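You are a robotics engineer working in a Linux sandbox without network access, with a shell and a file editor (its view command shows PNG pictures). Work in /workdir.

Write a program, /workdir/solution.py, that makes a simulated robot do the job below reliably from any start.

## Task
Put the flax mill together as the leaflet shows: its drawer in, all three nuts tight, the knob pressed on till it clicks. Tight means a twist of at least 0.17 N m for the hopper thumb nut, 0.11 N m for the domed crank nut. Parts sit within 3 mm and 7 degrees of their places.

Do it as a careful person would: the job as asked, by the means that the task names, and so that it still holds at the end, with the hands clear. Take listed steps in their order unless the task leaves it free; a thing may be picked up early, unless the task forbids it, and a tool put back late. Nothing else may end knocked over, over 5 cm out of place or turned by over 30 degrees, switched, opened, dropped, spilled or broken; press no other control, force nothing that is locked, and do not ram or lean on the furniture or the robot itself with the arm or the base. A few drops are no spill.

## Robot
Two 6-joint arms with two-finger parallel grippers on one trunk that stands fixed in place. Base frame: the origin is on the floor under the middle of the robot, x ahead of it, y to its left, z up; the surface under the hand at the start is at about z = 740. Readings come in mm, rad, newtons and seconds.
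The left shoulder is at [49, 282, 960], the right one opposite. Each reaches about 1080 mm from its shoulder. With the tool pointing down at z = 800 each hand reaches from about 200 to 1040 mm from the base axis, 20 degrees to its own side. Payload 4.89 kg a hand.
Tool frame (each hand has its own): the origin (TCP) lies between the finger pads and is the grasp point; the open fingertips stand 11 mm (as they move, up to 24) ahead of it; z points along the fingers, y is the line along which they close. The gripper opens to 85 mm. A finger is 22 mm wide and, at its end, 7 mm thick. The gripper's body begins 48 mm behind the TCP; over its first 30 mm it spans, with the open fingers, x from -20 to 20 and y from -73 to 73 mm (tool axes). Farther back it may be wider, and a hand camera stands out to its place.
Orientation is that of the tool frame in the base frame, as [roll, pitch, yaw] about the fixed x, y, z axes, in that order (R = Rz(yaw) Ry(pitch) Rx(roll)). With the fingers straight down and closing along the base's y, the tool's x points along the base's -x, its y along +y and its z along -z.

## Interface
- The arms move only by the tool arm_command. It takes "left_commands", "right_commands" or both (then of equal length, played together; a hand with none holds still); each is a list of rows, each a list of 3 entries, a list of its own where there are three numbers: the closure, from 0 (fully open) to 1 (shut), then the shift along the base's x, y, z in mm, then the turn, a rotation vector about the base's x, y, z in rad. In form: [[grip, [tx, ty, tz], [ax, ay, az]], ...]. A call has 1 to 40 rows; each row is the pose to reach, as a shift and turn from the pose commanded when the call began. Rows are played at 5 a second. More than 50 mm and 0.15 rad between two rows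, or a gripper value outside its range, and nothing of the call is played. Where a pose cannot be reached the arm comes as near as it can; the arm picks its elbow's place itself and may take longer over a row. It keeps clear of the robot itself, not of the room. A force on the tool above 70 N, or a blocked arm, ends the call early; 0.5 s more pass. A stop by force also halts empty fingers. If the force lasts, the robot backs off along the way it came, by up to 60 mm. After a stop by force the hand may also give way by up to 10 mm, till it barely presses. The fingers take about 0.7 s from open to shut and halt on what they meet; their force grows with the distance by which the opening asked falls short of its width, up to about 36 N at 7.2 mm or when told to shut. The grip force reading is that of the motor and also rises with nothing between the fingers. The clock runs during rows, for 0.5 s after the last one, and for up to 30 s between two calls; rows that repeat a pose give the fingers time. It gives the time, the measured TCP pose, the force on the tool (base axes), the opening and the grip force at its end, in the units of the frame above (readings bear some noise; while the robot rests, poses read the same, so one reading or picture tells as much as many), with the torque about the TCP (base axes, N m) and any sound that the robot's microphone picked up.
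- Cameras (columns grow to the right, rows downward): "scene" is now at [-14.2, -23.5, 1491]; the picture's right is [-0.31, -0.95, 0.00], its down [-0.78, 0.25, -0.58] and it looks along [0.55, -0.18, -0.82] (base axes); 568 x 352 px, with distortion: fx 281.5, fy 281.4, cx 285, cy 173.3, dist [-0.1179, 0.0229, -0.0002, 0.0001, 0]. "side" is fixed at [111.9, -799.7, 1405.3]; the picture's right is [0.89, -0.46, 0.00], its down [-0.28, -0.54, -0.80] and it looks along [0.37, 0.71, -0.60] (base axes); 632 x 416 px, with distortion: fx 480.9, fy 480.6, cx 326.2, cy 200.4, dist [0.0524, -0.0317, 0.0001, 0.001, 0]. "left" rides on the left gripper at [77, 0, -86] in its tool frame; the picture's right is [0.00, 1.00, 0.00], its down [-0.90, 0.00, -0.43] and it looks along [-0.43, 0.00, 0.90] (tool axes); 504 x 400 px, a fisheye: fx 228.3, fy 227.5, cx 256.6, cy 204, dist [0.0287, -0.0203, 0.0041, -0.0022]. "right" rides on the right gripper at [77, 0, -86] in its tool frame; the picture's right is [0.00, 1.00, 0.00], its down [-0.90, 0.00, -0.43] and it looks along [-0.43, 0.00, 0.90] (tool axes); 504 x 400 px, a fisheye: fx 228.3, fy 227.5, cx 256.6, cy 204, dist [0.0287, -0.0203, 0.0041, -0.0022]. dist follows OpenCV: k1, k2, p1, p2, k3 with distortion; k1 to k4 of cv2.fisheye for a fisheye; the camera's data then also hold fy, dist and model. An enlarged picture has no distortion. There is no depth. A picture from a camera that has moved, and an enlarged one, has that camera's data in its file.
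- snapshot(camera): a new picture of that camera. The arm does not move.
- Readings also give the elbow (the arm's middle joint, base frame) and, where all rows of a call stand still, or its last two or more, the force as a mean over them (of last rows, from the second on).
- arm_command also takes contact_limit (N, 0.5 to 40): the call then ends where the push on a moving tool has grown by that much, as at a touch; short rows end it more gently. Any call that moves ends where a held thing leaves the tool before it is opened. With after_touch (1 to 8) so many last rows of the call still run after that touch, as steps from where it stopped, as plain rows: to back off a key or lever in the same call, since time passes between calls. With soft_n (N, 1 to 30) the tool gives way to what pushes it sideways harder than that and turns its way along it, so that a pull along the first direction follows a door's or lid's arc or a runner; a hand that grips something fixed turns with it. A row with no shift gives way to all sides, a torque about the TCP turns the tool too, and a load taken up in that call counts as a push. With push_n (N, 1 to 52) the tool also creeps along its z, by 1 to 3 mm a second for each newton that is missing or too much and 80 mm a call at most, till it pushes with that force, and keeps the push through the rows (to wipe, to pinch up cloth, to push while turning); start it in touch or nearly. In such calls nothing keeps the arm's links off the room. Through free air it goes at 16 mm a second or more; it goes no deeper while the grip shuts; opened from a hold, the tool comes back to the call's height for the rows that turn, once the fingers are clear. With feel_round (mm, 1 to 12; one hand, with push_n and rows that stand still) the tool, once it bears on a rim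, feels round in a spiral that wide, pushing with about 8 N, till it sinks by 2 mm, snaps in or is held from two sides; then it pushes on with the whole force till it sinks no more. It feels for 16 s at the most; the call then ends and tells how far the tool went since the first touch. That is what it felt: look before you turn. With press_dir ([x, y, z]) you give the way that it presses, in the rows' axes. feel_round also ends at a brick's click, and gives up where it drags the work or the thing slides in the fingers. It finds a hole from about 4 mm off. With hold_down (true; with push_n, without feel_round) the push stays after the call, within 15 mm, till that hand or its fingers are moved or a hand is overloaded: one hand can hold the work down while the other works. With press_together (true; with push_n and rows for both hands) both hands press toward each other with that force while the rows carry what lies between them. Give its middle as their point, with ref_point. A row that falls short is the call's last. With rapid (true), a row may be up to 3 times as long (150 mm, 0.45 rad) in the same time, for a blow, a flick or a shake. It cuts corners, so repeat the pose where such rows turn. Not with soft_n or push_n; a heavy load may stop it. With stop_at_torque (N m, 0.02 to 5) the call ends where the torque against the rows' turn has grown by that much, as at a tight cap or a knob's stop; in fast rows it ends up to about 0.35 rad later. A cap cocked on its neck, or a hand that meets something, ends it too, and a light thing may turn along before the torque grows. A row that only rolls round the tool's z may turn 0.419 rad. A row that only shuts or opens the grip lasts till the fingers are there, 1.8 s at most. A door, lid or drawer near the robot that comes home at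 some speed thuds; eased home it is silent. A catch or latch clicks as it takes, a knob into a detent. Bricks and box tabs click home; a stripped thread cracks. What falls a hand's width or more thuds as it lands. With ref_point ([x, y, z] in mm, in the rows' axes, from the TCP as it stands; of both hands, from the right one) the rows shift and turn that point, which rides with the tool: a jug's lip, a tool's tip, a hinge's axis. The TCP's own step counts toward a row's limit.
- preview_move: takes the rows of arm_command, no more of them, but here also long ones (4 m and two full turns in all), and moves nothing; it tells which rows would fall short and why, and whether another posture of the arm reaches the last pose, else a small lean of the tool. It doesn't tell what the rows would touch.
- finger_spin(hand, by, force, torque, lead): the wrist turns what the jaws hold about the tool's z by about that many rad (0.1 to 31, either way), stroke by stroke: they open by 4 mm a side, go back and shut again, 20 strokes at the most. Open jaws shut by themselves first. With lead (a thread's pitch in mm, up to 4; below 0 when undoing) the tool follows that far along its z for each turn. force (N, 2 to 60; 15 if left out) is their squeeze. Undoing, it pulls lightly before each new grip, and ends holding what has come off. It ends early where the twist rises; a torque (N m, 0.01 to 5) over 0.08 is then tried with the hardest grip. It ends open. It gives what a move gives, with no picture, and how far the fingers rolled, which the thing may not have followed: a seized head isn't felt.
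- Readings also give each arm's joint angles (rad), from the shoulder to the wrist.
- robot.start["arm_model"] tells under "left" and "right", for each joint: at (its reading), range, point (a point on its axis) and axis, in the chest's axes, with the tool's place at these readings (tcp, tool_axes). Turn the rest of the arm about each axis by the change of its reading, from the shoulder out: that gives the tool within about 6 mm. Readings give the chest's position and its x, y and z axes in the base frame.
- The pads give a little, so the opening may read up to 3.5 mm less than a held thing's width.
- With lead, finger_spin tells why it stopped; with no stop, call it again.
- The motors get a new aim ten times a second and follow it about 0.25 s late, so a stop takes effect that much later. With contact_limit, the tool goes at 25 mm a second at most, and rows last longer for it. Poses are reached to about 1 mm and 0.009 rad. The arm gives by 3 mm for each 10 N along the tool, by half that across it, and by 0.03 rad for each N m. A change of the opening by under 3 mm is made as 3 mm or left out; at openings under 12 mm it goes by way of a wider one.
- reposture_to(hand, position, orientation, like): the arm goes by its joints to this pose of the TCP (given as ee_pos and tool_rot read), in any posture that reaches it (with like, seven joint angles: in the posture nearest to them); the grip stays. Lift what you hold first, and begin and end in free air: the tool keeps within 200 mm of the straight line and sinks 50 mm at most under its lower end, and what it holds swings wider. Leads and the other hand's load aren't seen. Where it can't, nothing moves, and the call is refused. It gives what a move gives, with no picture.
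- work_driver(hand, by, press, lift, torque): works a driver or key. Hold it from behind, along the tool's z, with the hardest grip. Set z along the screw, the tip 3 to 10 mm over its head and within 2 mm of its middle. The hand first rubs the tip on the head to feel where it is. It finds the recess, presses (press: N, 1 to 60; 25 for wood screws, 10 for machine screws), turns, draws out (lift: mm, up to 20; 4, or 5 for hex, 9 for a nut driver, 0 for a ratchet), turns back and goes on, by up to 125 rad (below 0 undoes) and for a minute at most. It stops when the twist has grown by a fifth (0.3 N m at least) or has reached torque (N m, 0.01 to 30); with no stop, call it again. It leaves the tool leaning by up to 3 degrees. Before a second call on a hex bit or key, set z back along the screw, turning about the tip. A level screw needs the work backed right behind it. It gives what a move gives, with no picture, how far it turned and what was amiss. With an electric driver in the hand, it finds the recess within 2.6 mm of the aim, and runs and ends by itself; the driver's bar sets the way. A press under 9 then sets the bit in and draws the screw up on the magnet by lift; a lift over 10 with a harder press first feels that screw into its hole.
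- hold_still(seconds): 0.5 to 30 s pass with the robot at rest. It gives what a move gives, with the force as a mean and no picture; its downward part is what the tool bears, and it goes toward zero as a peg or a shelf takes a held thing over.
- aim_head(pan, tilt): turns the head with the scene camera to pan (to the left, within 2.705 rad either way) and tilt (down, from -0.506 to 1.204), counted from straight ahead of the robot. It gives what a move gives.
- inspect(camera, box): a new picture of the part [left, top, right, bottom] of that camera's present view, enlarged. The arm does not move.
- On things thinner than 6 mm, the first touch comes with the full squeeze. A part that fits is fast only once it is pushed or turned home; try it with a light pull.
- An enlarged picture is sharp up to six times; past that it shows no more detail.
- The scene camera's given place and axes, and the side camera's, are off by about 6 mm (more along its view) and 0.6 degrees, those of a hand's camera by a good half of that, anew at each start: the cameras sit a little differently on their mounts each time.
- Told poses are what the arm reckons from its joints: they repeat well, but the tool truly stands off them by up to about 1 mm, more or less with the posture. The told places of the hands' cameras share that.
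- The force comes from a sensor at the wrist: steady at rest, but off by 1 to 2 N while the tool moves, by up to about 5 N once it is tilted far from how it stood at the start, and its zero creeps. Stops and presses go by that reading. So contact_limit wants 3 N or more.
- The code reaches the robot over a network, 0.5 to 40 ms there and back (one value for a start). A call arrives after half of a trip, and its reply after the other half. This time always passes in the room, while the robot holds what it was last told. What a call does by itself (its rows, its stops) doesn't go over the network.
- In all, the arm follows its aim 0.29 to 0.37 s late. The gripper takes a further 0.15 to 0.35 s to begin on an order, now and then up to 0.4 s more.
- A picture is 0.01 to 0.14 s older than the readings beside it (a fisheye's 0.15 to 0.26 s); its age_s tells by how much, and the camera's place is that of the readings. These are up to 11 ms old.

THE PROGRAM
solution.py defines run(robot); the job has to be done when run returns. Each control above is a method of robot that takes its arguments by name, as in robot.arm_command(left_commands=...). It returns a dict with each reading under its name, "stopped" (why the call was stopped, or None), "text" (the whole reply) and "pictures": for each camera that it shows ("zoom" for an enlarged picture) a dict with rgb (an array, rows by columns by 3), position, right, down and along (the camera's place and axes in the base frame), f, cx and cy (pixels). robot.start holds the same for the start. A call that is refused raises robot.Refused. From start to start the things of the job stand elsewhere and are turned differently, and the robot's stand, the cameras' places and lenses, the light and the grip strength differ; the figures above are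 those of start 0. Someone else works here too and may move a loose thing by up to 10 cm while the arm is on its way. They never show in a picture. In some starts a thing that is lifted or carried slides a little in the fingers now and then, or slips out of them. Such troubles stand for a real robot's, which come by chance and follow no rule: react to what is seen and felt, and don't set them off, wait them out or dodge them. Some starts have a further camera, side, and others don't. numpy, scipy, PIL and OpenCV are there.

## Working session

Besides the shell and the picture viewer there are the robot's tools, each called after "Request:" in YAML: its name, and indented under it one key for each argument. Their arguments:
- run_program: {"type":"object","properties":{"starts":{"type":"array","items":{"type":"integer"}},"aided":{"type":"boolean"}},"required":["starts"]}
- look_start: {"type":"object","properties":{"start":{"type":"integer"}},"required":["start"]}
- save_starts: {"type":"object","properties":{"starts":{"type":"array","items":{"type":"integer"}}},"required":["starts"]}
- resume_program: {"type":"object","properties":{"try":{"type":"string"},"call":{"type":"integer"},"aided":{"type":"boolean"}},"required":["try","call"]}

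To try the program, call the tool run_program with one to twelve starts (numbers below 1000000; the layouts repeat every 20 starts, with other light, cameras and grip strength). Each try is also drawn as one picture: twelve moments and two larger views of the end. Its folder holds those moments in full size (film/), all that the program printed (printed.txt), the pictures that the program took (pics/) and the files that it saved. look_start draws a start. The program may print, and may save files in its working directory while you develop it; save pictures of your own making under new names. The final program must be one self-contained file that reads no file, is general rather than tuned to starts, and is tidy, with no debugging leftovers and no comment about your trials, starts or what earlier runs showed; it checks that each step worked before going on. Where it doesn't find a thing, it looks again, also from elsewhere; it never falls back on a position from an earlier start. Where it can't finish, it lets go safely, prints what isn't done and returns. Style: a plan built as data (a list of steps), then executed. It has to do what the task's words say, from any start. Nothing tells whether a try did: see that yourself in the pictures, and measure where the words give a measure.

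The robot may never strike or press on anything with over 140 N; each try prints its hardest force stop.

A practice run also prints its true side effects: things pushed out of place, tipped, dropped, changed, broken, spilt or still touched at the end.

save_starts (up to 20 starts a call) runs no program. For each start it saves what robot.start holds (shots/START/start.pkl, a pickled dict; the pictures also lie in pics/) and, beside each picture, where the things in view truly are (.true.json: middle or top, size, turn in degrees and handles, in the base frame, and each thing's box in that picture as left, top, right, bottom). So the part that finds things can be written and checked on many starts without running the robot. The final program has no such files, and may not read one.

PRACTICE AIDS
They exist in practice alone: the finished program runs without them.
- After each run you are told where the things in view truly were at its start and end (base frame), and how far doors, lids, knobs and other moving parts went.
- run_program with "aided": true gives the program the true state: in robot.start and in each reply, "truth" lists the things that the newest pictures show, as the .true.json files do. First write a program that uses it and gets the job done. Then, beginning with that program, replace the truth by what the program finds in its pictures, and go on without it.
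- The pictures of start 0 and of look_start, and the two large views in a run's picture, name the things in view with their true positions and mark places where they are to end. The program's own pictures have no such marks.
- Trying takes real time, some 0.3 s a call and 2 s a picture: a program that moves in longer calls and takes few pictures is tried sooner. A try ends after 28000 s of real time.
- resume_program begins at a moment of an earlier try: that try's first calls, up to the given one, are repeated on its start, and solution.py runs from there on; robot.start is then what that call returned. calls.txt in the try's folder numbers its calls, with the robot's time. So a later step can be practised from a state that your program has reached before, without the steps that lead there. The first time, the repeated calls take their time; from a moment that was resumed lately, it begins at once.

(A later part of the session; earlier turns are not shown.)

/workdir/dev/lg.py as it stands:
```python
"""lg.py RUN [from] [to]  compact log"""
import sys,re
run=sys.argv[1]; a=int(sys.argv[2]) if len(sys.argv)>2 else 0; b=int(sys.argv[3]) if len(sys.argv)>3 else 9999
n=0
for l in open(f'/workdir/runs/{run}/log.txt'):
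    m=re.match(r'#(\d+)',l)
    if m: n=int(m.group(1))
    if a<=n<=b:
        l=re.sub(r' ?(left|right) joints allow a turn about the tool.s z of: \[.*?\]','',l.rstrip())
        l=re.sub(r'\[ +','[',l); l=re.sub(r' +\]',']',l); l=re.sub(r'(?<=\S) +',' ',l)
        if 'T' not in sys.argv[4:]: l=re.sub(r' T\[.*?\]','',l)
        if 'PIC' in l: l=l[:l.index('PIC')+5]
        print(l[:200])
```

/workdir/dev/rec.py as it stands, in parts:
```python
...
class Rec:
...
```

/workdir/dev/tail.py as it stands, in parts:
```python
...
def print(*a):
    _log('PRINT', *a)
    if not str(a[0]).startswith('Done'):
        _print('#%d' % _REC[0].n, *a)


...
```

```bash
cd /workdir; python3 dev/lg.py 019_start1 159 192 T | cut -c1-170
```

```text
#159 t245 pick>park>travel L12 [398.5 430.1 1090.1] y-0 o67.0 F[0.3 0.3 -0.3] T[-0.04 0.04 -0.02]
#160 t248 pick>travel R14 [693.4 -18. 937.4] y30 o36.7 F[0. -0.1 -0.2] T[0.02 0.01 0.]
#161 t248 pick>sight PIC r
      match thumb nut 0.50 moved [-2.5 -0.7 0.]
      match thumb nut 0.50 moved [0. 0. 0.]
      match bush 0.23 moved [-1.6 -0.9 0.]
      match domed nut 0.29 moved [2.7 1.3 0.]
   = sight True thumb nut [673.8 -29. 740.] y0.0 t0.0 ERR [-0.2 0. 0.] y0.0 tt0
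#162 t250 pick R6 [673.7 -29.3 785.6] y30 o36.7 F[0.1 0. 0.4] T[-0.01 0.02 -0.01]
#163 t250 pick>sight PIC r
      match thumb nut 0.47 moved [0. -0.1 0.]
      match thumb nut 0.47 moved [0. 0. 0.]
      match bush 0.27 moved [-4. -2.2 0.]
      match domed nut 0.30 moved [0.1 0. 0.]
   = sight True thumb nut [673.8 -29.2 740.] y0.0 t0.0 ERR [-0.2 -0.2 -0.] y0.0 tt0
#164 t252 pick>grab R3 [673.7 -29.6 768.6] y30 o36.7 F[0. 0.3 0.4] T[-0.04 -0.01 0.01] contact=5
#165 t253 pick>grab>open R1 [673.7 -29.5 768.5] y30 o22.7 F[0. 0.2 0.6] T[-0.03 0. 0.]
#166 t253 pick PIC r
      match thumb nut 0.44 moved [-0.3 0.4 0.]
   = pick True score 0.46 thumb nut [673.4 -28.9 740.] y30.2 t0.0 ERR [-0.6 0.1 -0.] y0.0 tt2
#167 t257 inspect_host>travel R12 [492.1 113. 954.6] y1 o22.7 F[0. -0.1 -0.5] T[0.02 -0.01 0.01]
#168 t257 inspect_host>sight_mill PIC r
      match mill 0.33 moved [0.1 0.5 0.]
   = sight_mill body [515. 81. 740.] y-29.2 t0.0 ERR [-0. 1. 0.] y-0.2 tt0
   = inspect_host body [514.7 80.7 740.] y-29.3 t0.0 ERR [-0.3 0.7 0.] y-0.3 tt0
#169 t260 lower R6 [457.2 112.2 876.7] y1 o22.7 F[-0.2 -0.1 0.] T[0.03 -0.05 0.01]
#170 t260 lower>sight_load PIC r
   = sight_load slid 0.1 thumb nut [457.3 112.9 848.2] y0.6 t0.4 ERR [0.3 -0.1 0.2] y0.0 tt2
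#171 t261 lower>close_in R1 [457.3 112.4 873.] y1 o22.7 F[-0.1 0.1 -0.4] T[0. 0. 0.]
#172 t263 lower R3 [457.3 111.9 860.4] y1 o22.7 F[-0.2 -0.4 0.9] T[-0.03 -0.04 -0.02] contact=5 STOP 3 (right): TOUCH
PRINT Done: start the first thumb nut.
STEP 7 tighten the first thumb nut
#173 t274 tighten R35 [457.4 112.2 860.] y-70 o22.7 F[-0.1 0.2 2.4] T[0.1 -0.05 0.02] stop_at=0.12
#174 t285 tighten R31 [457.5 112.2 859.3] y-70 o22.3 F[0.1 -0.2 0.3] T[0.02 -0.01 0.01] stop_at=0.12
#175 t295 tighten R31 [457.5 112.2 858.2] y-70 o22.0 F[0.2 0. 0.3] T[0.01 -0.02 0.03] stop_at=0.12
#176 t306 tighten R31 [457.5 112.1 857.8] y-70 o22.7 F[0.2 0. 0.3] T[-0.02 0. 0.02] stop_at=0.12
#177 t317 tighten R31 [457.6 112.1 857.] y-70 o22.7 F[0.4 -0.1 0.2] T[0.03 0. 0.02] stop_at=0.12
#178 t327 tighten R31 [457.6 112. 856.5] y-70 o22.7 F[-0.4 0.1 0.9] T[-0.01 -0.11 0.01] stop_at=0.12
#179 t338 tighten R31 [457.6 111.9 855.6] y-70 o22.3 F[0. 0.1 0.1] T[-0.04 -0.02 0.02] stop_at=0.12
#180 t352 tighten R40 [457.4 111.9 854.6] y-39 o22.7 F[-0.3 0.1 -0.3] T[-0.01 -0.05 0.01] stop_at=0.12
#181 t356 tighten R6 [457.4 111.8 854.7] y9 o22.3 F[-0.4 0. 0.] T[-0.02 -0.06 -0.01]
#182 t359 tighten R13 [457.4 111.8 854.5] y-36 o22.3 F[-0.2 0.1 -0.4] T[-0.03 -0.06 0.] stop_at=0.07
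#183 t362 tighten R5 [457.2 111.7 854.7] y9 o22.7 F[-0.3 -0.5 0.] T[0.05 -0.04 0.]
#184 t366 tighten R13 [457.3 111.8 854.6] y-35 o22.7 F[0. 0. 0.1] T[-0.01 -0.01 0.01] stop_at=0.07
#185 t369 tighten R5 [457.5 111.8 854.6] y9 o22.3 F[0.2 -3.9 0.6] T[0. -0.03 0.]
#186 t373 tighten R13 [457.4 111.8 854.5] y-36 o22.3 F[-0.7 -3.9 0.3] T[0.04 -0.18 0.03] stop_at=0.07
#187 t377 tighten R5 [457.3 111.7 854.5] y9 o22.7 F[-0.1 -3.7 0.9] T[0.01 -0.04 -0.01]
#188 t380 tighten R13 [457.3 111.7 854.3] y-35 o22.7 F[-0.2 -0.5 0.] T[0. -0.02 0.04] stop_at=0.07
#189 t383 tighten R5 [457.2 111.7 854.4] y9 o22.3 F[-0.1 -3.4 0.6] T[0.02 -0.03 0.03]
#190 t385 tighten R13 [457.2 111.7 854.4] y-1 o22.3 F[0. -0.4 0.2] T[-0.02 -0.01 -0.12] stop_at=0.07 STOP 5 (right): the torque grew by the amount asked; the commanded po
#191 t386 tighten R3 [457.2 111.7 854.4] y-0 o22.3 F[0.7 0.8 0.1] T[-0.03 -0.01 -0.03]
#192 t388 tighten R4 [457.2 111.8 854.4] y-9 o22.3 F[-0.8 -1.3 1.5] T[0.05 0.05 0.13]
```

```bash
cd /workdir && python3 dev/lg.py 019_start1 193 221 T | cut -c1-140; python3 dev/lg.py 019_start1 296 331 T | grep tighten| cut -c1-120
```

```text
#193 t389 tighten R3 [457.2 111.8 854.4] y-9 o22.3 F[-1. -0.8 1.7] T[0.05 0.03 0.06]
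#194 t391 tighten R4 [457.2 111.8 854.4] y-17 o22.3 F[0.6 0.4 0.] T[-0.16 0.07 0.25]
#195 t392 tighten R3 [457.2 111.8 854.4] y-18 o22.3 F[-1. -0.7 1.3] T[0.01 -0.08 0.11]
#196 t393 tighten R4 [457.1 111.9 854.4] y-26 o22.7 F[-0.1 -0.2 0.4] T[-0.01 0. 0.3]
#197 t395 tighten R3 [457.1 111.9 854.4] y-26 o22.7 F[-1.4 -0.8 1.7] T[-0.08 0.01 0.12]
#198 t396 tighten R4 [457. 112. 854.3] y-35 o22.7 F[0.1 0.1 -0.2] T[0. 0. 0.24]
#199 t397 tighten R3 [457. 112. 854.3] y-35 o22.7 F[-1. -1.1 1.2] T[0.04 -0.08 0.09]
#200 t399 tighten R4 [457. 112.1 854.3] y-43 o22.7 F[-0.6 -0.2 0.7] T[0.01 -0.03 0.1]
#201 t400 tighten R3 [457. 112.1 854.3] y-43 o22.7 F[0.2 0.6 0.4] T[0.13 -0.11 0.]
#202 t401 tighten R4 [457. 112.2 854.2] y-51 o22.0 F[-0.3 0.3 0.2] T[-0.06 -0.08 0.22]
#203 t403 tighten R3 [457. 112.2 854.2] y-52 o22.0 F[-0.2 0.7 0.1] T[-0.08 -0.09 0.14]
#204 t404 tighten R4 [457. 112.4 854.2] y-60 o22.7 F[-0.2 0.1 0.] T[0.04 -0.14 0.27]
#205 t405 tighten R3 [457. 112.4 854.2] y-60 o22.7 F[0.8 1.2 -0.1] T[-0.03 -0.01 0.14]
#206 t407 tighten R4 [457.4 111.9 854.1] y-69 o22.7 F[-0.7 0.3 0.1] T[0.05 -0.1 0.18]
#207 t408 tighten R3 [457.4 111.9 854.1] y-69 o22.7 F[-0.2 0.4 0.2] T[-0.05 0.03 0.09]
#208 t412 tighten R10 [457.4 111.8 854.1] y1 o22.7 F[0.2 -0.1 -0.1] T[-0.06 -0.01 0.32]
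#209 t413 tighten R3 [457.4 111.8 854.1] y0 o22.7 F[-1. -0.6 1.] T[0.07 -0.07 0.15]
#210 t414 tighten R4 [457.3 111.8 854.1] y-8 o22.7 F[0.1 0.4 -0.4] T[0.02 -0.02 0.17]
#211 t416 tighten R3 [457.3 111.8 854.1] y-8 o22.7 F[-0.2 -0.3 0.5] T[-0.11 0.08 0.08]
#212 t417 tighten R4 [457.2 111.8 854.1] y-17 o22.7 F[-0.4 -0.2 0.3] T[-0.03 -0.06 0.06]
#213 t418 tighten R3 [457.2 111.8 854.1] y-17 o22.7 F[0.8 1.3 0.] T[-0.06 -0.05 0.05]
#214 t420 tighten R4 [457.2 111.8 854.] y-25 o22.3 F[-0.2 0.5 0.4] T[-0.12 0.01 0.25]
#215 t421 tighten R3 [457.2 111.8 854.] y-25 o22.3 F[-1.4 -0.7 1.4] T[0.09 -0.09 0.16]
#216 t423 tighten R4 [457.1 111.9 854.] y-33 o22.7 F[0.2 0. 0.2] T[0. 0.01 0.3]
#217 t424 tighten R3 [457.1 111.9 854.] y-34 o22.7 F[-0.4 -0.7 1.] T[-0.12 0.12 0.14]
#218 t425 tighten R4 [457. 112.1 853.9] y-42 o22.7 F[-1. -0.4 1.5] T[0.02 -0.03 0.16]
PRINT Trying to tighten the first thumb nut: the thumb nut does not get tight.
#219 t426 recover L1 [399.3 429.9 1090.1] y-0 o67.0 F[0. 0. 0.3] T[-0.02 0.02 0.]
#220 t428 recover R3 [456.8 111.7 952.] y-43 o0.0 F[0.2 0. 0.] T[0. 0.01 0.] STOP 3 (right): the held thing left the tool; the commanded pos
PRINT Trying to tighten the first thumb nut: the right hand did not get there: stopped in row 3 (right hand): the held thing left the tool; 
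#221 t428 recover L1 [399.3 429.9 1090.1] y-0 o67.0 F[0.3 -0.3 -0.6] T[0.03 0.06 0.]
#296 t634 tighten R5 [471. 112.5 854.5] y-159 o22.7 F[-0.3 0.1 -0.2] T[0. -0.04 0.]
#297 t637 tighten R13 [471.1 111.7 854.3] y156 o22.7 F[-0.8 -4. 0.8] T[0.09 -0.06 0.] stop_at=0.07
#298 t640 tighten R5 [471.3 112.6 854.5] y-159 o22.7 F[-0.3 -0.2 0.] T[0.04 -0.05 -0.01]
#299 t644 tighten R13 [471.1 111.6 854.2] y156 o22.7 F[-1.1 -3.3 1.] T[-0.03 -0.07 0.01] stop_at=0.07
#300 t647 tighten R5 [471.1 112.4 854.5] y-159 o22.7 F[-0.4 -0.4 0.] T[0.04 -0.08 -0.01]
#301 t651 tighten R13 [471.1 111.6 854.2] y156 o22.7 F[-0.2 -3.4 0.4] T[0.05 -0.06 0.03] stop_at=0.07
#302 t655 tighten R5 [471.3 112.5 854.3] y-159 o22.7 F[-0.4 0.2 0.] T[-0.06 -0.07 -0.01]
#303 t659 tighten R13 [471.1 112. 854.4] y171 o22.7 F[-0.6 -0.3 0.2] T[-0.01 -0.09 -0.04] stop_at=0.07 STOP 10 (right): 
#304 t660 tighten R3 [471.1 112. 854.4] y171 o22.7 F[-0.3 -0.2 0.2] T[0.03 -0.04 -0.02]
#305 t661 tighten R4 [471.1 111.8 854.3] y163 o22.7 F[-0.4 -0.8 0.] T[0.05 -0.04 0.05]
#306 t663 tighten R3 [471.1 111.8 854.3] y163 o22.7 F[-0.5 -0.6 -0.1] T[0.04 -0.07 0.02]
#307 t664 tighten R4 [471.1 111.6 854.3] y154 o22.3 F[0.4 -0.1 -0.2] T[-0.04 0.01 0.08]
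#308 t665 tighten R3 [471.1 111.6 854.3] y154 o22.3 F[-0.9 -1.3 1.] T[0.09 -0.02 -0.01]
#309 t667 tighten R4 [470.9 111.6 854.3] y146 o22.3 F[-0.4 -3.4 0.4] T[-0.05 0.03 0.14]
#310 t668 tighten R3 [470.9 111.6 854.3] y145 o22.0 F[-0.8 -3.4 0.3] T[-0.02 -0.03 0.06]
#311 t670 tighten R4 [470.6 111.5 854.3] y137 o22.3 F[-0.2 0.5 0.2] T[-0.06 -0.03 0.21]
#312 t671 tighten R3 [470.6 111.5 854.3] y137 o22.3 F[-0.4 0.1 0.2] T[-0.03 0.02 0.09]
#313 t672 tighten R4 [470.6 111.5 854.3] y129 o22.3 F[-2.7 -4.6 1.5] T[0.01 -0.05 0.31]
#314 t674 tighten R3 [470.6 111.5 854.3] y128 o22.3 F[-0.9 -3. -0.1] T[-0.08 0.08 0.13]
#315 t675 tighten R4 [470.6 111.6 854.2] y120 o22.7 F[-3.9 -4.4 1.1] T[-0.04 0.15 0.27]
#316 t676 tighten R3 [470.6 111.6 854.2] y120 o22.7 F[-3.6 -3.6 0.9] T[-0.16 0.19 0.15]
#317 t680 tighten R10 [471.1 112.4 854.6] y-168 o22.3 F[-0.5 -0.4 0.4] T[-0.01 -0.01 0.11]
#318 t681 tighten R3 [471.1 112.4 854.6] y-168 o22.3 F[-0.2 -1.5 0.9] T[-0.01 -0.03 0.03]
#319 t683 tighten R4 [471.2 112.4 854.6] y-176 o22.7 F[0.3 0.7 0.] T[-0.02 -0.05 0.31]
#320 t684 tighten R3 [471.2 112.4 854.6] y-176 o22.7 F[-1. -1. 0.6] T[0.15 -0.03 0.11]
#321 t685 tighten R4 [471.3 112.2 854.5] y175 o22.7 F[0.1 -0.6 0.2] T[0.02 0.02 0.2]
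#322 t687 tighten R3 [471.3 112.2 854.5] y175 o22.7 F[-0.6 -1.2 0.5] T[0.16 0. 0.06]
#323 t688 tighten R4 [471.3 112. 854.5] y166 o22.7 F[-0.3 -0.2 0.3] T[-0.06 -0.09 0.1]
#324 t689 tighten R3 [471.3 112. 854.5] y166 o22.7 F[0.3 0.2 0.3] T[-0.03 -0.13 0.05]
#325 t691 tighten R4 [471.3 111.7 854.4] y158 o22.3 F[0.1 -0.7 -0.1] T[0.01 0. 0.22]
#326 t692 tighten R3 [471.3 111.7 854.4] y158 o22.3 F[0. 0.2 0.1] T[0.16 -0.08 0.11]
#327 t694 tighten R4 [471.3 111.6 854.3] y150 o22.7 F[0.1 -0.5 0.1] T[0.04 0. 0.28]
#328 t695 tighten R3 [471.3 111.6 854.3] y149 o22.7 F[-0.8 -1.2 0.7] T[0.12 -0.16 0.12]
#329 t696 tighten R4 [471.1 111.6 854.3] y141 o22.7 F[-0.1 0. -0.3] T[0.04 -0.03 0.18]
#330 t698 tighten R3 [471.1 111.6 854.3] y140 o22.7 F[-1.4 -0.4 1.] T[0.01 -0.04 0.11]
#331 t699 tighten R4 [471. 111.4 854.3] y132 o22.3 F[-1. -0.7 0.1] T[0.04 -0.02 0.03]
PRINT Trying to tighten the second thumb nut: the thumb nut does not get tight.
```

```bash
cd /workdir && python3 dev/lg.py 019_start1 222 290 T | grep -v "PIC\|^        [dhcrskt]\|match" | cut -c1-140 | head -70
```

```text
#222 t429 recover R1 [456.8 111.8 952.] y-43 o0.0 F[0.1 0.1 0.1] T[-0.02 0. 0.01]
#223 t433 recover>look_round>overlook R14 [519.7 -240. 1189.7] y0 o85.3 F[-0.1 0.4 0.1] T[-0.07 -0.02 0.01]
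#224 t435 recover>look_round>overlook L10 [520. 239.7 1189.5] y-0 o85.3 F[0.1 -0.1 -0.4] T[0. 0.04 -0.02]
#233 t459 cpu22 recover>look_round>overlook L7 [640.1 170.2 1190.2] y-0 o85.3 F[0.7 0.3 0.3] T[-0.09 0.09 -0.01]
#234 t461 recover>look_round>overlook R7 [639.9 -169.7 1190.] y0 o85.3 F[-0.1 0.1 0.] T[-0.01 -0.01 -0.02]
   = look_round
        leaflet [750.2 35.2 740.] y2.6 t0.0 ERR [4.7 -1.5 0.] y0.6 tt0
        body [406.9 134.7 740.] y-17.8 t0.0 ERR [0.9 1.7 0.] y0.2 tt0
        bush [668.8 -142.9 740.] y-0.0 t0.0 ERR [0.8 0.1 0.] y0.0 tt0
STEP 7 tighten the first thumb nut
#243 t474 cpu10 tighten>retake>park>travel R8 [399.8 -430.4 1089.9] y0 o85.3 F[-0.2 0.3 -0.2] T[-0.05 -0.02 0.]
#244 t476 tighten>retake>travel L10 [377. 144.2 938.1] y-18 o36.4 F[0.7 -0.6 0.] T[0.08 0.09 -0.01]
   = sight_mill body [406.6 133.6 740.] y-18.2 t0.0 ERR [0.6 0.6 0.] y-0.2 tt0
#246 t480 tighten>retake L4 [344.2 153.6 885.7] y-18 o36.4 F[0.3 -0.9 0.] T[0.11 0.04 0.]
#247 t481 tighten>retake>grab L3 [344.1 153.8 860.8] y-18 o36.4 F[0.4 -0.7 -0.1] T[0.09 0.06 0.] contact=5
#248 t483 tighten>retake>grab>open L1 [344.3 154.3 860.8] y-18 o22.3 F[1. 1.3 0.1] T[0.33 -0.03 0.]
#249 t484 tighten L33 [344.4 154.3 860.8] y-18 o22.3 F[0.2 0.2 0.3] T[-0.03 0.01 -0.06] stop_at=0.12 STOP 2 (left): the torque grew by the a
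#250 t487 tighten L5 [344.2 154.1 860.6] y24 o22.7 F[-1. 0.5 1.7] T[-0.09 0.02 0.]
#251 t489 tighten L13 [344.2 154.1 860.6] y20 o22.3 F[0.6 -0.7 0.4] T[0.14 0.08 -0.33] stop_at=0.07 STOP 4 (left): the torque grew by the am
#252 t490 tighten L3 [344.2 154.1 860.6] y20 o22.3 F[1.2 -1.3 0.3] T[0.24 0.11 -0.13]
#253 t491 tighten L4 [344.4 154.1 860.7] y13 o22.3 F[0.8 -1.7 0.5] T[0.21 0.03 0.32]
#254 t493 tighten L3 [344.4 154.1 860.6] y12 o22.3 F[1.1 -2.5 0.4] T[0.3 0.04 0.08]
#255 t494 tighten L4 [344.6 154. 860.6] y4 o22.7 F[0.2 -1.4 -0.2] T[0.13 0.03 0.24]
#256 t495 tighten L3 [344.6 154. 860.6] y4 o22.7 F[0.7 -1.7 -0.4] T[0.28 0. 0.06]
#257 t497 tighten L4 [344.7 153.9 860.7] y-5 o22.7 F[0.4 -0.1 0.1] T[-0.01 0.07 0.14]
#258 t498 tighten L3 [344.6 153.9 860.7] y-5 o22.7 F[0.1 0.1 0.6] T[-0.04 0.09 0.12]
#259 t500 tighten L4 [344.7 153.8 860.7] y-14 o22.3 F[-0.7 -1. 0.4] T[0.07 -0.1 0.17]
#260 t501 tighten L3 [344.7 153.8 860.7] y-14 o22.3 F[-0.2 -1.2 0.2] T[-0.02 0.01 0.08]
#261 t502 tighten L4 [344.7 153.9 860.8] y-22 o22.7 F[-0.2 -1.2 -0.2] T[0.06 0.05 0.33]
#262 t504 tighten L3 [344.6 153.9 860.8] y-22 o22.7 F[-0.7 0.1 1.] T[0.05 0.05 0.29]
#263 t505 tighten>open L1 [344.7 153.9 860.8] y-23 o31.7 F[0.3 -0.8 -0.7] T[0.08 0.07 0.02]
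PRINT Done: tighten the first thumb nut.
STEP 8 start the second thumb nut
#264 t507 pick>park>travel L10 [399. 430.6 1089.6] y0 o31.7 F[0.2 -1.2 -0.5] T[0.15 0.02 0.]
#265 t510 pick>travel R12 [680.8 -82.4 937.7] y45 o36.4 F[-0.2 0. 0.3] T[0.01 -0.04 0.02]
   = sight True thumb nut [664.7 -96.5 740.] y0.0 t0.0 ERR [0.7 0.5 0.] y0.0 tt0
#267 t514 pick>travel R11 [664.3 -96.7 785.5] y60 o36.4 F[-0.3 0. 0.3] T[0.01 -0.04 -0.01]
   = sight True thumb nut [664.5 -96.9 740.] y0.0 t0.0 ERR [0.5 0.1 0.] y0.0 tt0
#269 t515 pick>grab R3 [665.1 -96.7 768.7] y60 o36.4 F[-0.3 0. 0.3] T[-0.01 -0.05 0.] contact=5
#270 t517 pick>grab>open R1 [665.1 -96.7 768.6] y60 o22.3 F[-0.2 0.1 0.1] T[-0.02 -0.03 0.]
   = pick True score 0.44 thumb nut [664.6 -97. 740.] y59.7 t0.0 ERR [0.6 0. 0.] y0.0 tt1
#272 t520 inspect_host>travel R13 [469.7 113.2 954.8] y12 o22.3 F[-0.1 0. -0.2] T[0.02 -0.03 -0.01]
   = sight_mill body [406. 134.4 740.] y-18.4 t0.0 ERR [-0. 1.4 0.] y-0.4 tt0
   = inspect_host body [406. 134. 740.] y-18.4 t0.0 ERR [0. 1. 0.] y-0.4 tt0
#274 t524 lower R6 [469.5 112.2 876.7] y11 o22.3 F[-0.1 0. 0.2] T[0. -0.02 0.02]
   = sight_load slid 2.8 thumb nut [466.8 112.8 849.8] y11.5 t0.4 ERR [-1.2 0.8 1.8] y0.0 tt1
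#276 t525 lower>close_in R1 [471.4 112.6 871.] y11 o22.3 F[-0.3 0.3 0.] T[-0.05 -0.04 -0.02]
#277 t526 lower R3 [471.1 112.9 864.7] y12 o22.3 F[-2. -0.2 0.4] T[-0.13 -0.09 -0.01] contact=5 STOP 3 (right): TOUCH
#278 t528 inspect_host>travel R6 [471.3 112.9 954.4] y11 o22.3 F[-0.1 0. -0.5] T[0.01 -0.02 -0.02]
   = sight_mill body [406.2 134.3 740.] y-18.5 t0.0 ERR [0.2 1.3 0.] y-0.5 tt0
   = inspect_host body [406.2 133.9 740.] y-18.4 t0.0 ERR [0.2 0.9 0.] y-0.4 tt0
#280 t532 lower R6 [472. 112. 875.1] y11 o22.3 F[-0.3 0. 0.1] T[0. -0.05 -0.01]
   = sight_load slid 0.3 thumb nut [469.4 112.5 848.2] y11.5 t0.3 ERR [-1.6 0.5 2.2] y0.0 tt1
#282 t532 lower>close_in R1 [471.1 113.3 871.5] y11 o22.3 F[0.3 0.1 -0.2] T[-0.01 0.03 -0.01]
#283 t533 lower>close_in R1 [472.1 112. 870.4] y11 o22.3 F[0. 0.2 -0.2] T[-0.02 0.01 0.01]
#284 t534 lower>close_in R1 [471.1 112.6 868.5] y11 o22.3 F[0. 0.1 -0.5] T[0.02 0.01 0.01]
#285 t535 lower>close_in R1 [472.2 112.7 868.3] y12 o22.3 F[-0.3 0.2 -0.4] T[-0.03 -0.05 0.02]
#286 t537 lower R3 [470.6 112.6 860.3] y11 o22.3 F[-0.7 -0.1 1.1] T[-0.06 -0.05 -0.02] contact=5 STOP 3 (right): TOUCH
PRINT Done: start the second thumb nut.
STEP 9 tighten the second thumb nut
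#287 t549 tighten R36 [470.2 111.5 859.8] y121 o22.7 F[-3.8 -4.6 1.3] T[-0.02 -0.07 0.03] stop_at=0.12
#288 t560 tighten R31 [470.4 111.2 859.1] y121 o22.7 F[-4. -4.3 1.1] T[-0.04 -0.07 0.03] stop_at=0.12
#289 t570 tighten R31 [470.6 110.7 858.6] y122 o22.3 F[-2.9 -5.5 1.3] T[0.01 -0.07 0.02] stop_at=0.12
#290 t581 tighten R31 [470.6 110.9 857.7] y121 o22.3 F[-1.1 -4. 0.6] T[0. -0.05 0.02] stop_at=0.12
```

View /workdir/runs/019_start1/film.png

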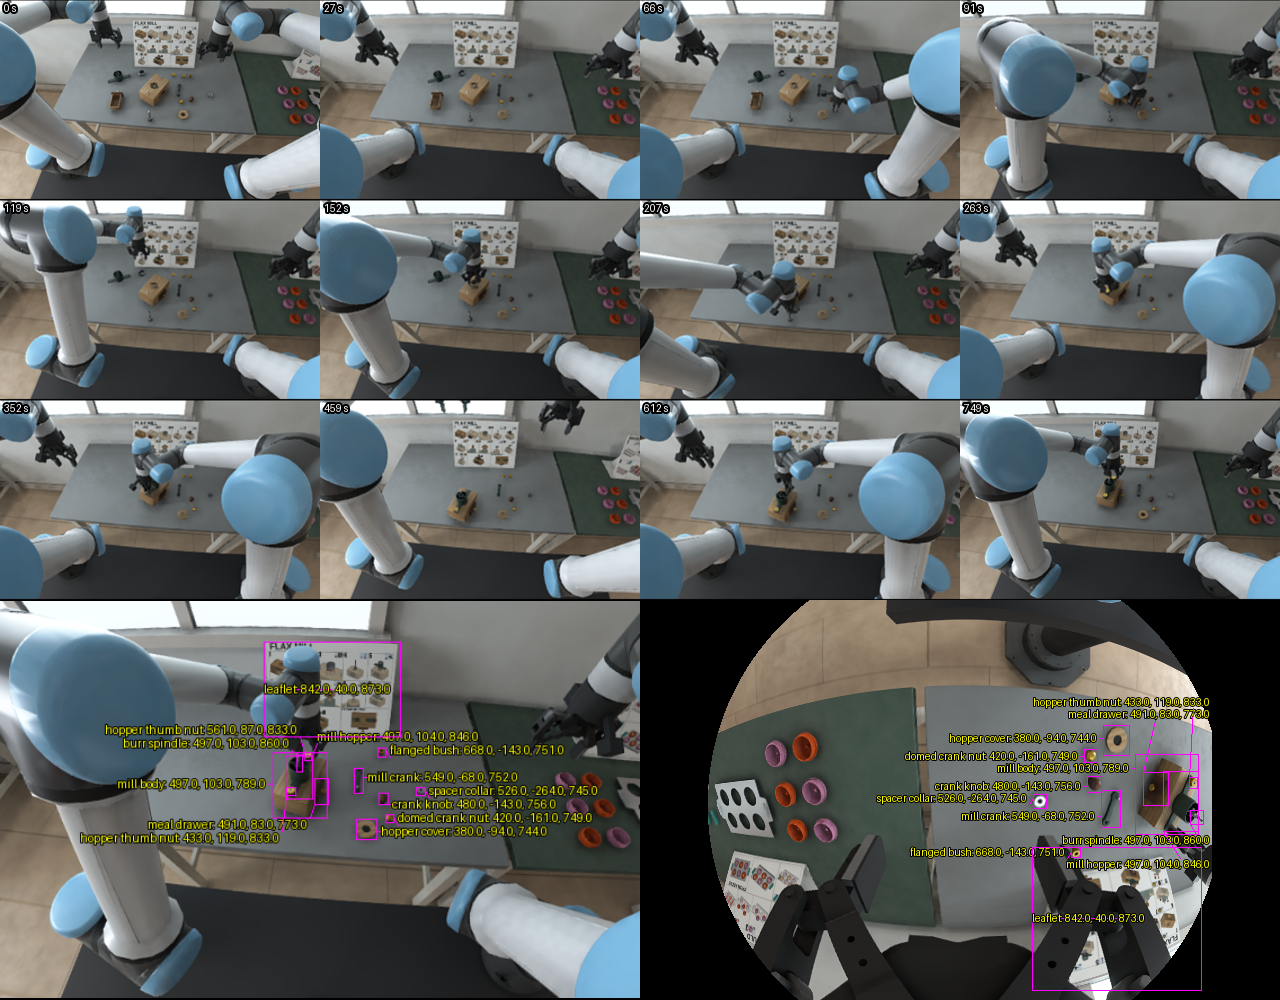

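```bash
cd /workdir && grep -l finger_spin dev/*.py runs/*/solution.py; for r in 008 009 010 011 012; do echo == $r; grep -c . runs/${r}_start3/printed.txt; done; grep -n "stop_at_torque\|finger_spin" dev/e*.py | cut -c1-220
```

```text
dev/e3.py
dev/e6.py
runs/005_start3/solution.py
runs/008_start3/solution.py
== 008
24
== 009
20
== 010
55
== 011
53
== 012
52
dev/e10.py:16:        t0=time.time(); r=robot.arm_command(right_commands=rows,stop_at_torque=0.08); H.take(r); H.aim=H.tool.copy(); H.show('call %d %.0fs'%(call,time.time()-t0)); H.zoom('s%d'%call,90); tell('domed crank 
dev/e12.py:18:        t0=time.time(); r=robot.arm_command(right_commands=rows,stop_at_torque=0.07); H.take(r); L.take(r); H.aim=H.tool.copy(); H.show('call %d %.0fs'%(call,time.time()-t0)); print('   LF',L.F)
dev/e3.py:22:    r=robot.finger_spin(hand='right',by=3,force=15,lead=1); R.take(r); print(r['text'])
dev/e6.py:13:        r=robot.finger_spin(hand='right',by=by,force=15,lead=1.0); H.take(r); H.aim=H.tool.copy(); H.show('spin %.1f'%by); H.zoom('nut_spin%d'%by,60); tell('hopper thumb nut','mill body','mill hopper')
dev/e7.py:14:        t0=time.time(); r=robot.arm_command(right_commands=rows,stop_at_torque=0.1); H.take(r); H.show('call %d %.0fs'%(call,time.time()-t0)); H.zoom('s%d'%call,60); tell('hopper thumb nut')
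```

```bash
cd /workdir && cut -c1-260 runs/008_start3/printed.txt; echo; cut -c1-200 runs/009_start3/printed.txt; echo; cut -c1-170 runs/010_start3/printed.txt | head -48; cat dev/e8.py | head -30
```

```text
at nut       t=106.4 [ 622.6 -257.7  769.6] yaw 45.8 tilt [0.18 0.14] open 36.0 G 0.2 F [-0.2 -0.1 -0.3] T [ 0.03 -0.03  0.01] []
grip         t=107.7 [ 622.5 -257.7  769.5] yaw 45.8 tilt [0.18 0.14] open 22.4 G 44.4 F [-0.1  0.  -0.2] T [-0.01 -0.01  0.01] []
aim [ 588.96 -132.51  868.5 ] 83.0
hover        t=112.6 [ 589.2 -132.7  873. ] yaw 83.1 tilt [0.12 0.22] open 22.4 G 44.5 F [-0.1 -0.3 -0.5] T [ 0.04 -0.02  0.01] []
     truth hopper thumb nut [679.0, -178.0, 747.0] 75.0 tilt 0 [740.0, 754.0] {}
     truth hopper thumb nut [589.0, -132.0, 850.0] 108.0 tilt 1 [843.0, 857.0] {}
down         t=114.2 [ 589.3 -132.9  861.5] yaw 83.1 tilt [0.05 0.11] open 22.4 G 44.6 F [ 0.5 -0.3  0.8] T [0.05 0.01 0.01] ["stopped in row 1 (right hand): the force on the tool changed by as much as was asked; the commanded pose now lies on the row's line, 
     truth hopper thumb nut [679.0, -178.0, 747.0] 75.0 tilt 0 [740.0, 754.0] {}
     truth hopper thumb nut [589.0, -133.0, 839.0] 109.0 tilt 0 [832.0, 846.0] {}
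spin 1.0     t=120.9 [ 589.3 -132.9  861.3] yaw 26.0 tilt [-0.09  0.19] open 34.3 G 0.0 F [ 0.4 -0.6 -0.1] T [0.1  0.04 0.  ] ['fingers rolled: 0.995', 'strokes: 1']
     truth hopper thumb nut [679.0, -178.0, 747.0] 75.0 tilt 0 [740.0, 754.0] {}
     truth hopper thumb nut [589.0, -133.0, 839.0] 52.0 tilt 0 [832.0, 846.0] {}
     truth mill body [597.0, -67.0, 789.0] -97.0 tilt 0 [740.0, 839.0] {}
     truth mill hopper [597.0, -67.0, 846.0] -97.0 tilt 0 [820.0, 872.0] {}
spin 3.0     t=138.3 [ 589.2 -132.8  861. ] yaw -26.4 tilt [-0.01  0.24] open 34.3 G 0.0 F [ 0.4  0.  -0.6] T [0.01 0.05 0.  ] ['fingers rolled: 3.002', 'strokes: 3']
     truth hopper thumb nut [679.0, -178.0, 747.0] 75.0 tilt 0 [740.0, 754.0] {}
     truth hopper thumb nut [589.0, -133.0, 838.0] -119.0 tilt 0 [831.0, 845.0] {}
     truth mill body [597.0, -67.0, 789.0] -97.0 tilt 0 [740.0, 839.0] {}
     truth mill hopper [597.0, -67.0, 846.0] -97.0 tilt 0 [820.0, 872.0] {}
spin 6.0     t=168.3 [ 589.6 -133.2  860.3] yaw -10.3 tilt [-0.04  0.45] open 34.3 G 0.0 F [ 0.   0.2 -0.3] T [-0.02 -0.01 -0.01] ['fingers rolled: 6.004', 'strokes: 4']
     truth hopper thumb nut [679.0, -178.0, 747.0] 75.0 tilt 0 [740.0, 754.0] {}
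     truth hopper thumb nut [589.0, -133.0, 837.0] -101.0 tilt 0 [830.0, 844.0] {}
     truth mill body [597.0, -67.0, 789.0] -97.0 tilt 0 [740.0, 839.0] {}
     truth mill hopper [597.0, -67.0, 846.0] -97.0 tilt 0 [820.0, 872.0] {}

start        t=172.4 [ 589.3 -132.9  860.5] yaw 130.5 tilt [-0.34  0.08] open 29.0 G 0.0 F [-0.2 -0.6 -0.3] T [ 0.08 -0.06 -0.02] []
call 0 22s   t=187.1 [ 589.4 -133.3  859.3] yaw 130.5 tilt [-0.29 -0.25] open 29.0 G 0.0 F [-0.6 -0.2 -0.4] T [ 0.03 -0.11 -0.01] []
     truth hopper thumb nut [679.0, -178.0, 747.0] 75.0 tilt 0 [740.0, 754.0] {}
     truth hopper thumb nut [589.0, -133.0, 836.0] -117.0 tilt 0 [829.0, 843.0] {}
call 1 18s   t=200.2 [ 589.6 -133.1  858.4] yaw 130.7 tilt [-0.36 -0.16] open 28.7 G 0.2 F [ 0.3  0.  -0.3] T [ 0.01  0.02 -0.01] []
     truth hopper thumb nut [679.0, -178.0, 747.0] 75.0 tilt 0 [740.0, 754.0] {}
     truth hopper thumb nut [589.0, -133.0, 835.0] -121.0 tilt 0 [828.0, 842.0] {}
call 2 20s   t=214.0 [ 589.6 -133.4  856.9] yaw 130.4 tilt [-0.34  0.08] open 28.7 G 0.2 F [ 0.1 -0.7 -0.2] T [ 0.1  -0.02 -0.01] []
     truth hopper thumb nut [679.0, -178.0, 747.0] 75.0 tilt 0 [740.0, 754.0] {}
     truth hopper thumb nut [589.0, -133.0, 834.0] -127.0 tilt 0 [827.0, 841.0] {}
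call 3 21s   t=227.7 [ 589.  -133.2  855.8] yaw 130.3 tilt [-0.41 -0.19] open 29.0 G 0.1 F [-0.2  0.  -0.2] T [-0.01 -0.06 -0.01] []
     truth hopper thumb nut [679.0, -178.0, 747.0] 75.0 tilt 0 [740.0, 754.0] {}
     truth hopper thumb nut [589.0, -133.0, 833.0] -138.0 tilt 0 [826.0, 840.0] {}
call 4 9s    t=233.3 [ 588.8 -132.6  855.7] yaw 87.5 tilt [-0.5  -0.09] open 22.4 G 44.0 F [-0.9  1.  -0.6] T [ 0.08 -0.02 -0.15] ['stopped in row 15 (right hand): the torque grew by the amount asked;
     truth hopper thumb nut [679.0, -178.0, 747.0] 75.0 tilt 0 [740.0, 754.0] {}
     truth hopper thumb nut [589.0, -133.0, 833.0] 88.0 tilt 0 [826.0, 840.0] {}
     truth mill body [597.0, -68.0, 789.0] -97.0 tilt 0 [740.0, 839.0] {}
still        t=234.6 [ 588.8 -132.6  855.7] yaw 90.6 tilt [-0.49 -0.12] open 22.4 G 43.8 F [ 0.2  1.3 -0.3] T [ 0.06  0.04 -0.05] []
still        t=235.6 [ 588.8 -132.6  855.7] yaw 90.6 tilt [-0.49 -0.12] open 22.4 G 43.5 F [ 1.1  1.8 -0.6] T [ 0.05  0.01 -0.04] []
still        t=236.7 [ 588.8 -132.6  855.7] yaw 90.6 tilt [-0.49 -0.12] open 22.4 G 43.6 F [ 0.5  1.6 -0.1] T [ 0.05  0.04 -0.05] []

aim 92.3 yaw 91.9 q6 -1.330 Tz -0.13 [-0.6  0.2 -0.1] 22.4 []
aim 94.1 yaw 93.8 q6 -1.365 Tz -0.13 [ 0.1  0.  -0.7] 22.4 []
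aim 95.8 yaw 95.3 q6 -1.389 Tz -0.15 [-0.7 -0.5 -0.8] 22.4 []
aim 97.5 yaw 97.4 q6 -1.426 Tz -0.1 [ 0.2  0.2 -0.8] 22.4 []
aim 99.2 yaw 98.9 q6 -1.452 Tz -0.08 [-0.4 -0.4 -0.3] 22.4 []
aim 100.9 yaw 100.6 q6 -1.482 Tz -0.08 [-0.2 -0.1 -0.5] 22.4 []
aim 102.7 yaw 102.3 q6 -1.511 Tz -0.08 [ 0.  -0.4 -0.6] 22.4 []
aim 104.4 yaw 104.1 q6 -1.543 Tz -0.07 [-0.2 -0.3 -0.3] 22.4 []
aim 106.1 yaw 106.0 q6 -1.574 Tz -0.07 [-0.2 -0.1 -0.2] 22.4 []
aim 107.8 yaw 107.6 q6 -1.604 Tz -0.07 [-0.3 -0.3 -0.7] 22.4 []
     truth hopper thumb nut [679.0, -178.0, 747.0] 75.0 tilt 0 [740.0, 754.0] {}
     truth hopper thumb nut [589.0, -133.0, 833.0] 107.0 tilt 0 [826.0, 840.0] {}
     truth mill body [597.0, -68.0, 789.0] -97.0 tilt 0 [740.0, 839.0] {}
aim 106.1 yaw 106.3 q6 -1.580 Tz 0.04 [ 0.4 -0.1 -0.4] 22.4 []
aim 104.4 yaw 104.4 q6 -1.548 Tz 0.05 [ 0.  -0.2 -0.6] 22.4 []
aim 102.7 yaw 102.7 q6 -1.518 Tz 0.07 [-0.6 -0.1 -0.1] 22.4 []
aim 100.9 yaw 101.0 q6 -1.489 Tz 0.08 [ 0.1 -0.1 -0.2] 22.4 []
aim 99.2 yaw 99.2 q6 -1.457 Tz 0.09 [-0.7 -0.3  0.4] 22.4 []
aim 97.5 yaw 97.5 q6 -1.429 Tz 0.11 [ 0.9 -0.2 -0.7] 22.4 []
aim 95.8 yaw 95.9 q6 -1.400 Tz 0.11 [-1.3 -0.7  0.9] 22.4 []
aim 94.1 yaw 94.4 q6 -1.375 Tz 0.15 [-0.3 -0.5 -0.4] 22.4 []
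aim 92.3 yaw 92.6 q6 -1.342 Tz 0.14 [ 0.3 -0.2 -0.6] 22.4 []
aim 90.6 yaw 90.7 q6 -1.311 Tz 0.15 [ 1.5  0.4 -0.1] 22.4 []
aim 88.9 yaw 89.2 q6 -1.283 Tz 0.2 [-0.1 -0.3 -0.1] 22.0 []
aim 87.2 yaw 87.3 q6 -1.251 Tz 0.16 [ 1.3  0.6 -0.8] 22.0 []
aim 85.5 yaw 85.7 q6 -1.223 Tz 0.23 [ 0.6  0.  -0.3] 22.0 []
aim 83.7 yaw 84.0 q6 -1.192 Tz 0.22 [ 0.8  0.6 -0.3] 22.4 []
aim 82.0 yaw 82.3 q6 -1.164 Tz 0.23 [-0.3  0.5 -0.2] 22.4 []
aim 80.3 yaw 80.6 q6 -1.134 Tz 0.25 [ 0.1 -0.3 -0.2] 22.4 []
aim 78.6 yaw 79.0 q6 -1.107 Tz 0.28 [-0.5 -1.1  0.6] 22.4 []
aim 76.9 yaw 77.4 q6 -1.079 Tz 0.3 [-0.9 -0.5  1. ] 22.4 []
aim 75.1 yaw 75.8 q6 -1.049 Tz 0.28 [ 0.4  0.4 -0.2] 22.4 []
aim 73.4 yaw 73.9 q6 -1.016 Tz 0.36 [-1.1  0.   0.5] 22.4 []
aim 71.7 yaw 72.3 q6 -0.988 Tz 0.27 [ 1.  -0.5 -0.4] 22.4 []
aim 70.0 yaw 70.7 q6 -0.962 Tz 0.36 [-1.1 -0.2  1.5] 22.4 []
aim 68.3 yaw 68.7 q6 -0.927 Tz 0.4 [-0.2  0.2 -0.4] 22.4 []
aim 66.6 yaw 67.2 q6 -0.899 Tz 0.34 [ 1.  -0.4 -0.5] 22.8 []
aim 64.8 yaw 65.4 q6 -0.869 Tz 0.3 [ 0.6  2.8 -0.1] 22.8 []
aim 63.1 yaw 63.8 q6 -0.841 Tz 0.34 [-0.9 -0.4  1.1] 22.8 []
     truth hopper thumb nut [679.0, -178.0, 747.0] 75.0 tilt 0 [740.0, 754.0] {}
     truth hopper thumb nut [589.0, -133.0, 833.0] 72.0 tilt 0 [826.0, 840.0] {}
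     truth mill body [597.0, -68.0, 789.0] -97.0 tilt 0 [740.0, 839.0] {}
aim 59.7 yaw 59.9 q6 -0.775 Tz 0.25 [ 0.8 -0.5 -0.6] 22.8 []
aim 56.2 yaw 56.6 q6 -0.712 Tz 0.22 [ 0.1 -0.5 -0.1] 22.8 []
aim 52.8 yaw 53.1 q6 -0.653 Tz 0.16 [ 0.9  0.  -0.7] 22.8 []
aim 49.4 yaw 49.5 q6 -0.590 Tz 0.13 [-0.1 -0.6 -0.2] 22.8 []
aim 45.9 yaw 46.0 q6 -0.529 Tz 0.03 [ 0.1 -0.4 -0.4] 22.4 []
aim 42.5 yaw 42.7 q6 -0.471 Tz 0.15 [ 0.1 -0.3 -0.2] 22.4 []
def run(robot):
    note(robot.start); L,R=Hand(robot,'left'),Hand(robot,'right'); H=R
    H.grip=1.0
    def step(d):
        H.move(H.aim@turn(z=d)); print('aim %.1f yaw %.1f q6 %.3f'%(np.degrees(yaw_of(H.aim)),np.degrees(yaw_of(H.tool)),H.q[6]),'Tz',H.T[2],H.F,H.open,extra(H.last))
    for i in range(10): step(-0.03)
    H.zoom('a',60); tell('hopper thumb nut','mill body')
    for i in range(26): step(0.03)
    H.zoom('b',60); tell('hopper thumb nut','mill body')
    for i in range(10): step(0.06)
    H.zoom('c',60); tell('hopper thumb nut','mill body')
```

```bash
cd /workdir/dev && cat > v3.py <<'EOF'
from rec import *
R=Rec(sys.argv[1]); side=sys.argv[2]; a,b=int(sys.argv[3]),int(sys.argv[4])
cmd=np.array(R.start[side+'_ee_pos'],float); q0=None
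for n,c in R.calls.items():
    if c[1]=='arm_command' and side+'_commands' in c[3]:
        row=c[3][side+'_commands'][-1]; cmd=cmd+row[1]; r=c[4]; p=np.array(r[side+'_ee_pos']); q=np.array(r[side+'_joint angles'])
        if a<=n<=b: print(n,len(c[3][side+'_commands']),'shift',np.array(row[1]),'meas-cmd',p-cmd,'dq',np.round((q-q0)*1000).astype(int),'STOP' if r['stopped'] else '')
        if r['stopped']: cmd=p
        q0=q
EOF
python3 v3.py 018_start1 left 40 98
```

```text
41 8 shift [  78.33 -124.55 -220.19] meas-cmd [-0.73 -0.23  0.29] dq [392 506   0 226 732   9 461] 
43 4 shift [-20.29  -2.17 -63.4 ] meas-cmd [-0.35  0.24  0.2 ] dq [ -3 117   0 116 233 -10   5] 
45 3 shift [ -0.52  -0.56 -36.82] meas-cmd [-0.33 -0.1   0.51] dq [  9 111   0  21 133   8   9] 
46 1 shift [0. 0. 0.] meas-cmd [-0.23 -0.1   0.61] dq [ 0 -1  0  0  0  0 -5] 
48 21 shift [  -6.66 -340.48  118.7 ] meas-cmd [-0.26 -0.32 -0.19] dq [  677    97     0  -622  -524    -7 -1473] 
50 1 shift [ -1.23  -1.41 -10.1 ] meas-cmd [-0.03  0.28  0.01] dq [ 3 14  0 11 28  4  5] 
51 2 shift [ -0.23  -0.61 -50.2 ] meas-cmd [-0.3  -0.11  0.41] dq [  2  77   0  42 121   2   2] 
52 3 shift [ -0.7   -1.36 -45.4 ] meas-cmd [-0.09  0.05  0.21] dq [  4  80   0  22 103   0   1] 
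54 1 shift [0.99 2.01 0.07] meas-cmd [-0.09  0.24 -0.16] dq [ -4   2   0  -7 -18   0  -3] 
55 1 shift [0.58 0.86 0.37] meas-cmd [-0.06  0.18  0.17] dq [-5 -3  0  7  9 -7 -5] 
56 1 shift [ 0.56  1.11 -0.33] meas-cmd [-0.82  0.17  0.29] dq [-2 -4  0 13 21 -2 -2] 
57 1 shift [ 1.34  1.06 -0.13] meas-cmd [-0.06  0.11 -0.18] dq [-2  4  0 -7 -9  7  9] 
58 2 shift [27.08 50.37  0.47] meas-cmd [-0.64  0.24  0.05] dq [ -97  -30    0   48    7   -2 -109] 
59 1 shift [0. 0. 0.] meas-cmd [-0.64  0.24  0.15] dq [0 0 0 0 0 0 0] 
60 25 shift [-28.65 -51.85  92.  ] meas-cmd [ 0.01  0.39 -0.05] dq [ 103 -119    0 -122 -239    4 3241] 
61 1 shift [0. 0. 0.] meas-cmd [ 0.01  0.29 -0.05] dq [ 0  0  0  0  0  0 -1] 
62 2 shift [ -0.65  -0.05 -61.87] meas-cmd [ 0.06 -0.05  0.01] dq [ -2  95   0  54 152  -6   7] 
63 1 shift [ -0.05   0.35 -25.07] meas-cmd [ 0.51 -0.4   0.28] dq [ 0 43  0 14 58 -1 -9] 
64 1 shift [21.88 40.69 -0.27] meas-cmd [-1.37 -2.39  0.44] dq [-72 -24   0  46  22   8 -72] STOP
65 7 shift [-13.13 -25.13  94.83] meas-cmd [-0.17  0.53 -0.73] dq [  47 -138    0  -98 -235    0   58] 
66 1 shift [0. 0. 0.] meas-cmd [-0.07  0.63 -0.73] dq [0 0 0 0 0 0 0] 
68 10 shift [228.9  208.1   -4.52] meas-cmd [ 0.13  0.73 -0.92] dq [ -455   155     0  -234   -82     2 -1525] 
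70 4 shift [-16.69   0.27 -87.98] meas-cmd [-0.18  0.06 -0.34] dq [  2  95   0 117 211 -10 -62] 
72 3 shift [  0.1    0.64 -14.58] meas-cmd [ 0.22  0.01 -0.05] dq [ 1 24  0  2 26  8 20] 
73 1 shift [0. 0. 0.] meas-cmd [ 0.32  0.01 -0.05] dq [0 0 0 0 0 0 5] 
75 10 shift [-106.   -133.16  118.27] meas-cmd [ 0.42 -0.23  0.28] dq [ 253 -230    0   10 -222    0  665] 
77 6 shift [-49.87  29.2  -29.6 ] meas-cmd [-0.01  0.37 -0.12] dq [-12 -75   0 208 133   0 -14] 
79 1 shift [ 1.87 -0.68 -4.34] meas-cmd [ 0.32  0.25 -0.18] dq [ 0 12  0 -4  9  0  0] 
80 1 shift [-0.33  0.12 -1.14] meas-cmd [ 0.65  0.02 -0.53] dq [-2  3  0 -3 -7 -5  0] 
81 1 shift [-0.33  0.22 -0.84] meas-cmd [-0.23 -0.1   0.01] dq [-1 -1  0  7  7 -7 -4] 
82 1 shift [ 0.87  0.12 -1.74] meas-cmd [ 0.3  -0.13 -0.55] dq [ 3  5  0  0 14 12  6] 
83 3 shift [ -0.53   0.02 -16.44] meas-cmd [ 0.73 -0.25 15.7 ] dq [ -2   1   0  -4 -11  -3   7] STOP
84 6 shift [ 48.58 -29.01  36.93] meas-cmd [-0.88 -0.29 -0.23] dq [  13   58    0 -204 -146   -7    1] 
86 6 shift [-47.81  29.   -28.94] meas-cmd [-0.66  0.11 -0.19] dq [-11 -71   0 199 132  12  -8] 
88 1 shift [-0.36 -0.54 -3.45] meas-cmd [-0.21 -0.05 -0.34] dq [ -3   7   0   0   2 -12  -6] 
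89 1 shift [-0.46  0.16 -1.05] meas-cmd [-1.05  0.69 -0.58] dq [0 0 0 5 5 0 0] 
90 1 shift [ 0.84 -0.74 -0.95] meas-cmd [-0.69  0.43 -0.13] dq [ 5  3  0 -1  4  9 13] 
91 1 shift [-0.36  0.26 -1.65] meas-cmd [-0.13  0.18 -0.18] dq [ -5   0   0   5  10  -7 -13] 
92 3 shift [ -0.56   0.26 -16.95] meas-cmd [-0.57  0.62 16.07] dq [  1   3   0  -5 -10   3   9] STOP
93 6 shift [ 49.44 -29.58  36.86] meas-cmd [-0.34  0.08  0.24] dq [  14   60    0 -208 -149    0    5] 
95 6 shift [-48.83  29.38 -29.35] meas-cmd [-0.21  0.09  0.19] dq [-14 -73   0 206 140  -2 -12] 
97 1 shift [-0.08  0.28 -3.42] meas-cmd [-0.03  0.01  0.11] dq [-1  7  0 -2 -4 -3  7] 
98 3 shift [ -0.18   0.08 -20.52] meas-cmd [ 0.45 -0.17 16.42] dq [ 0  6  0  4 11  0 -9] STOP
```

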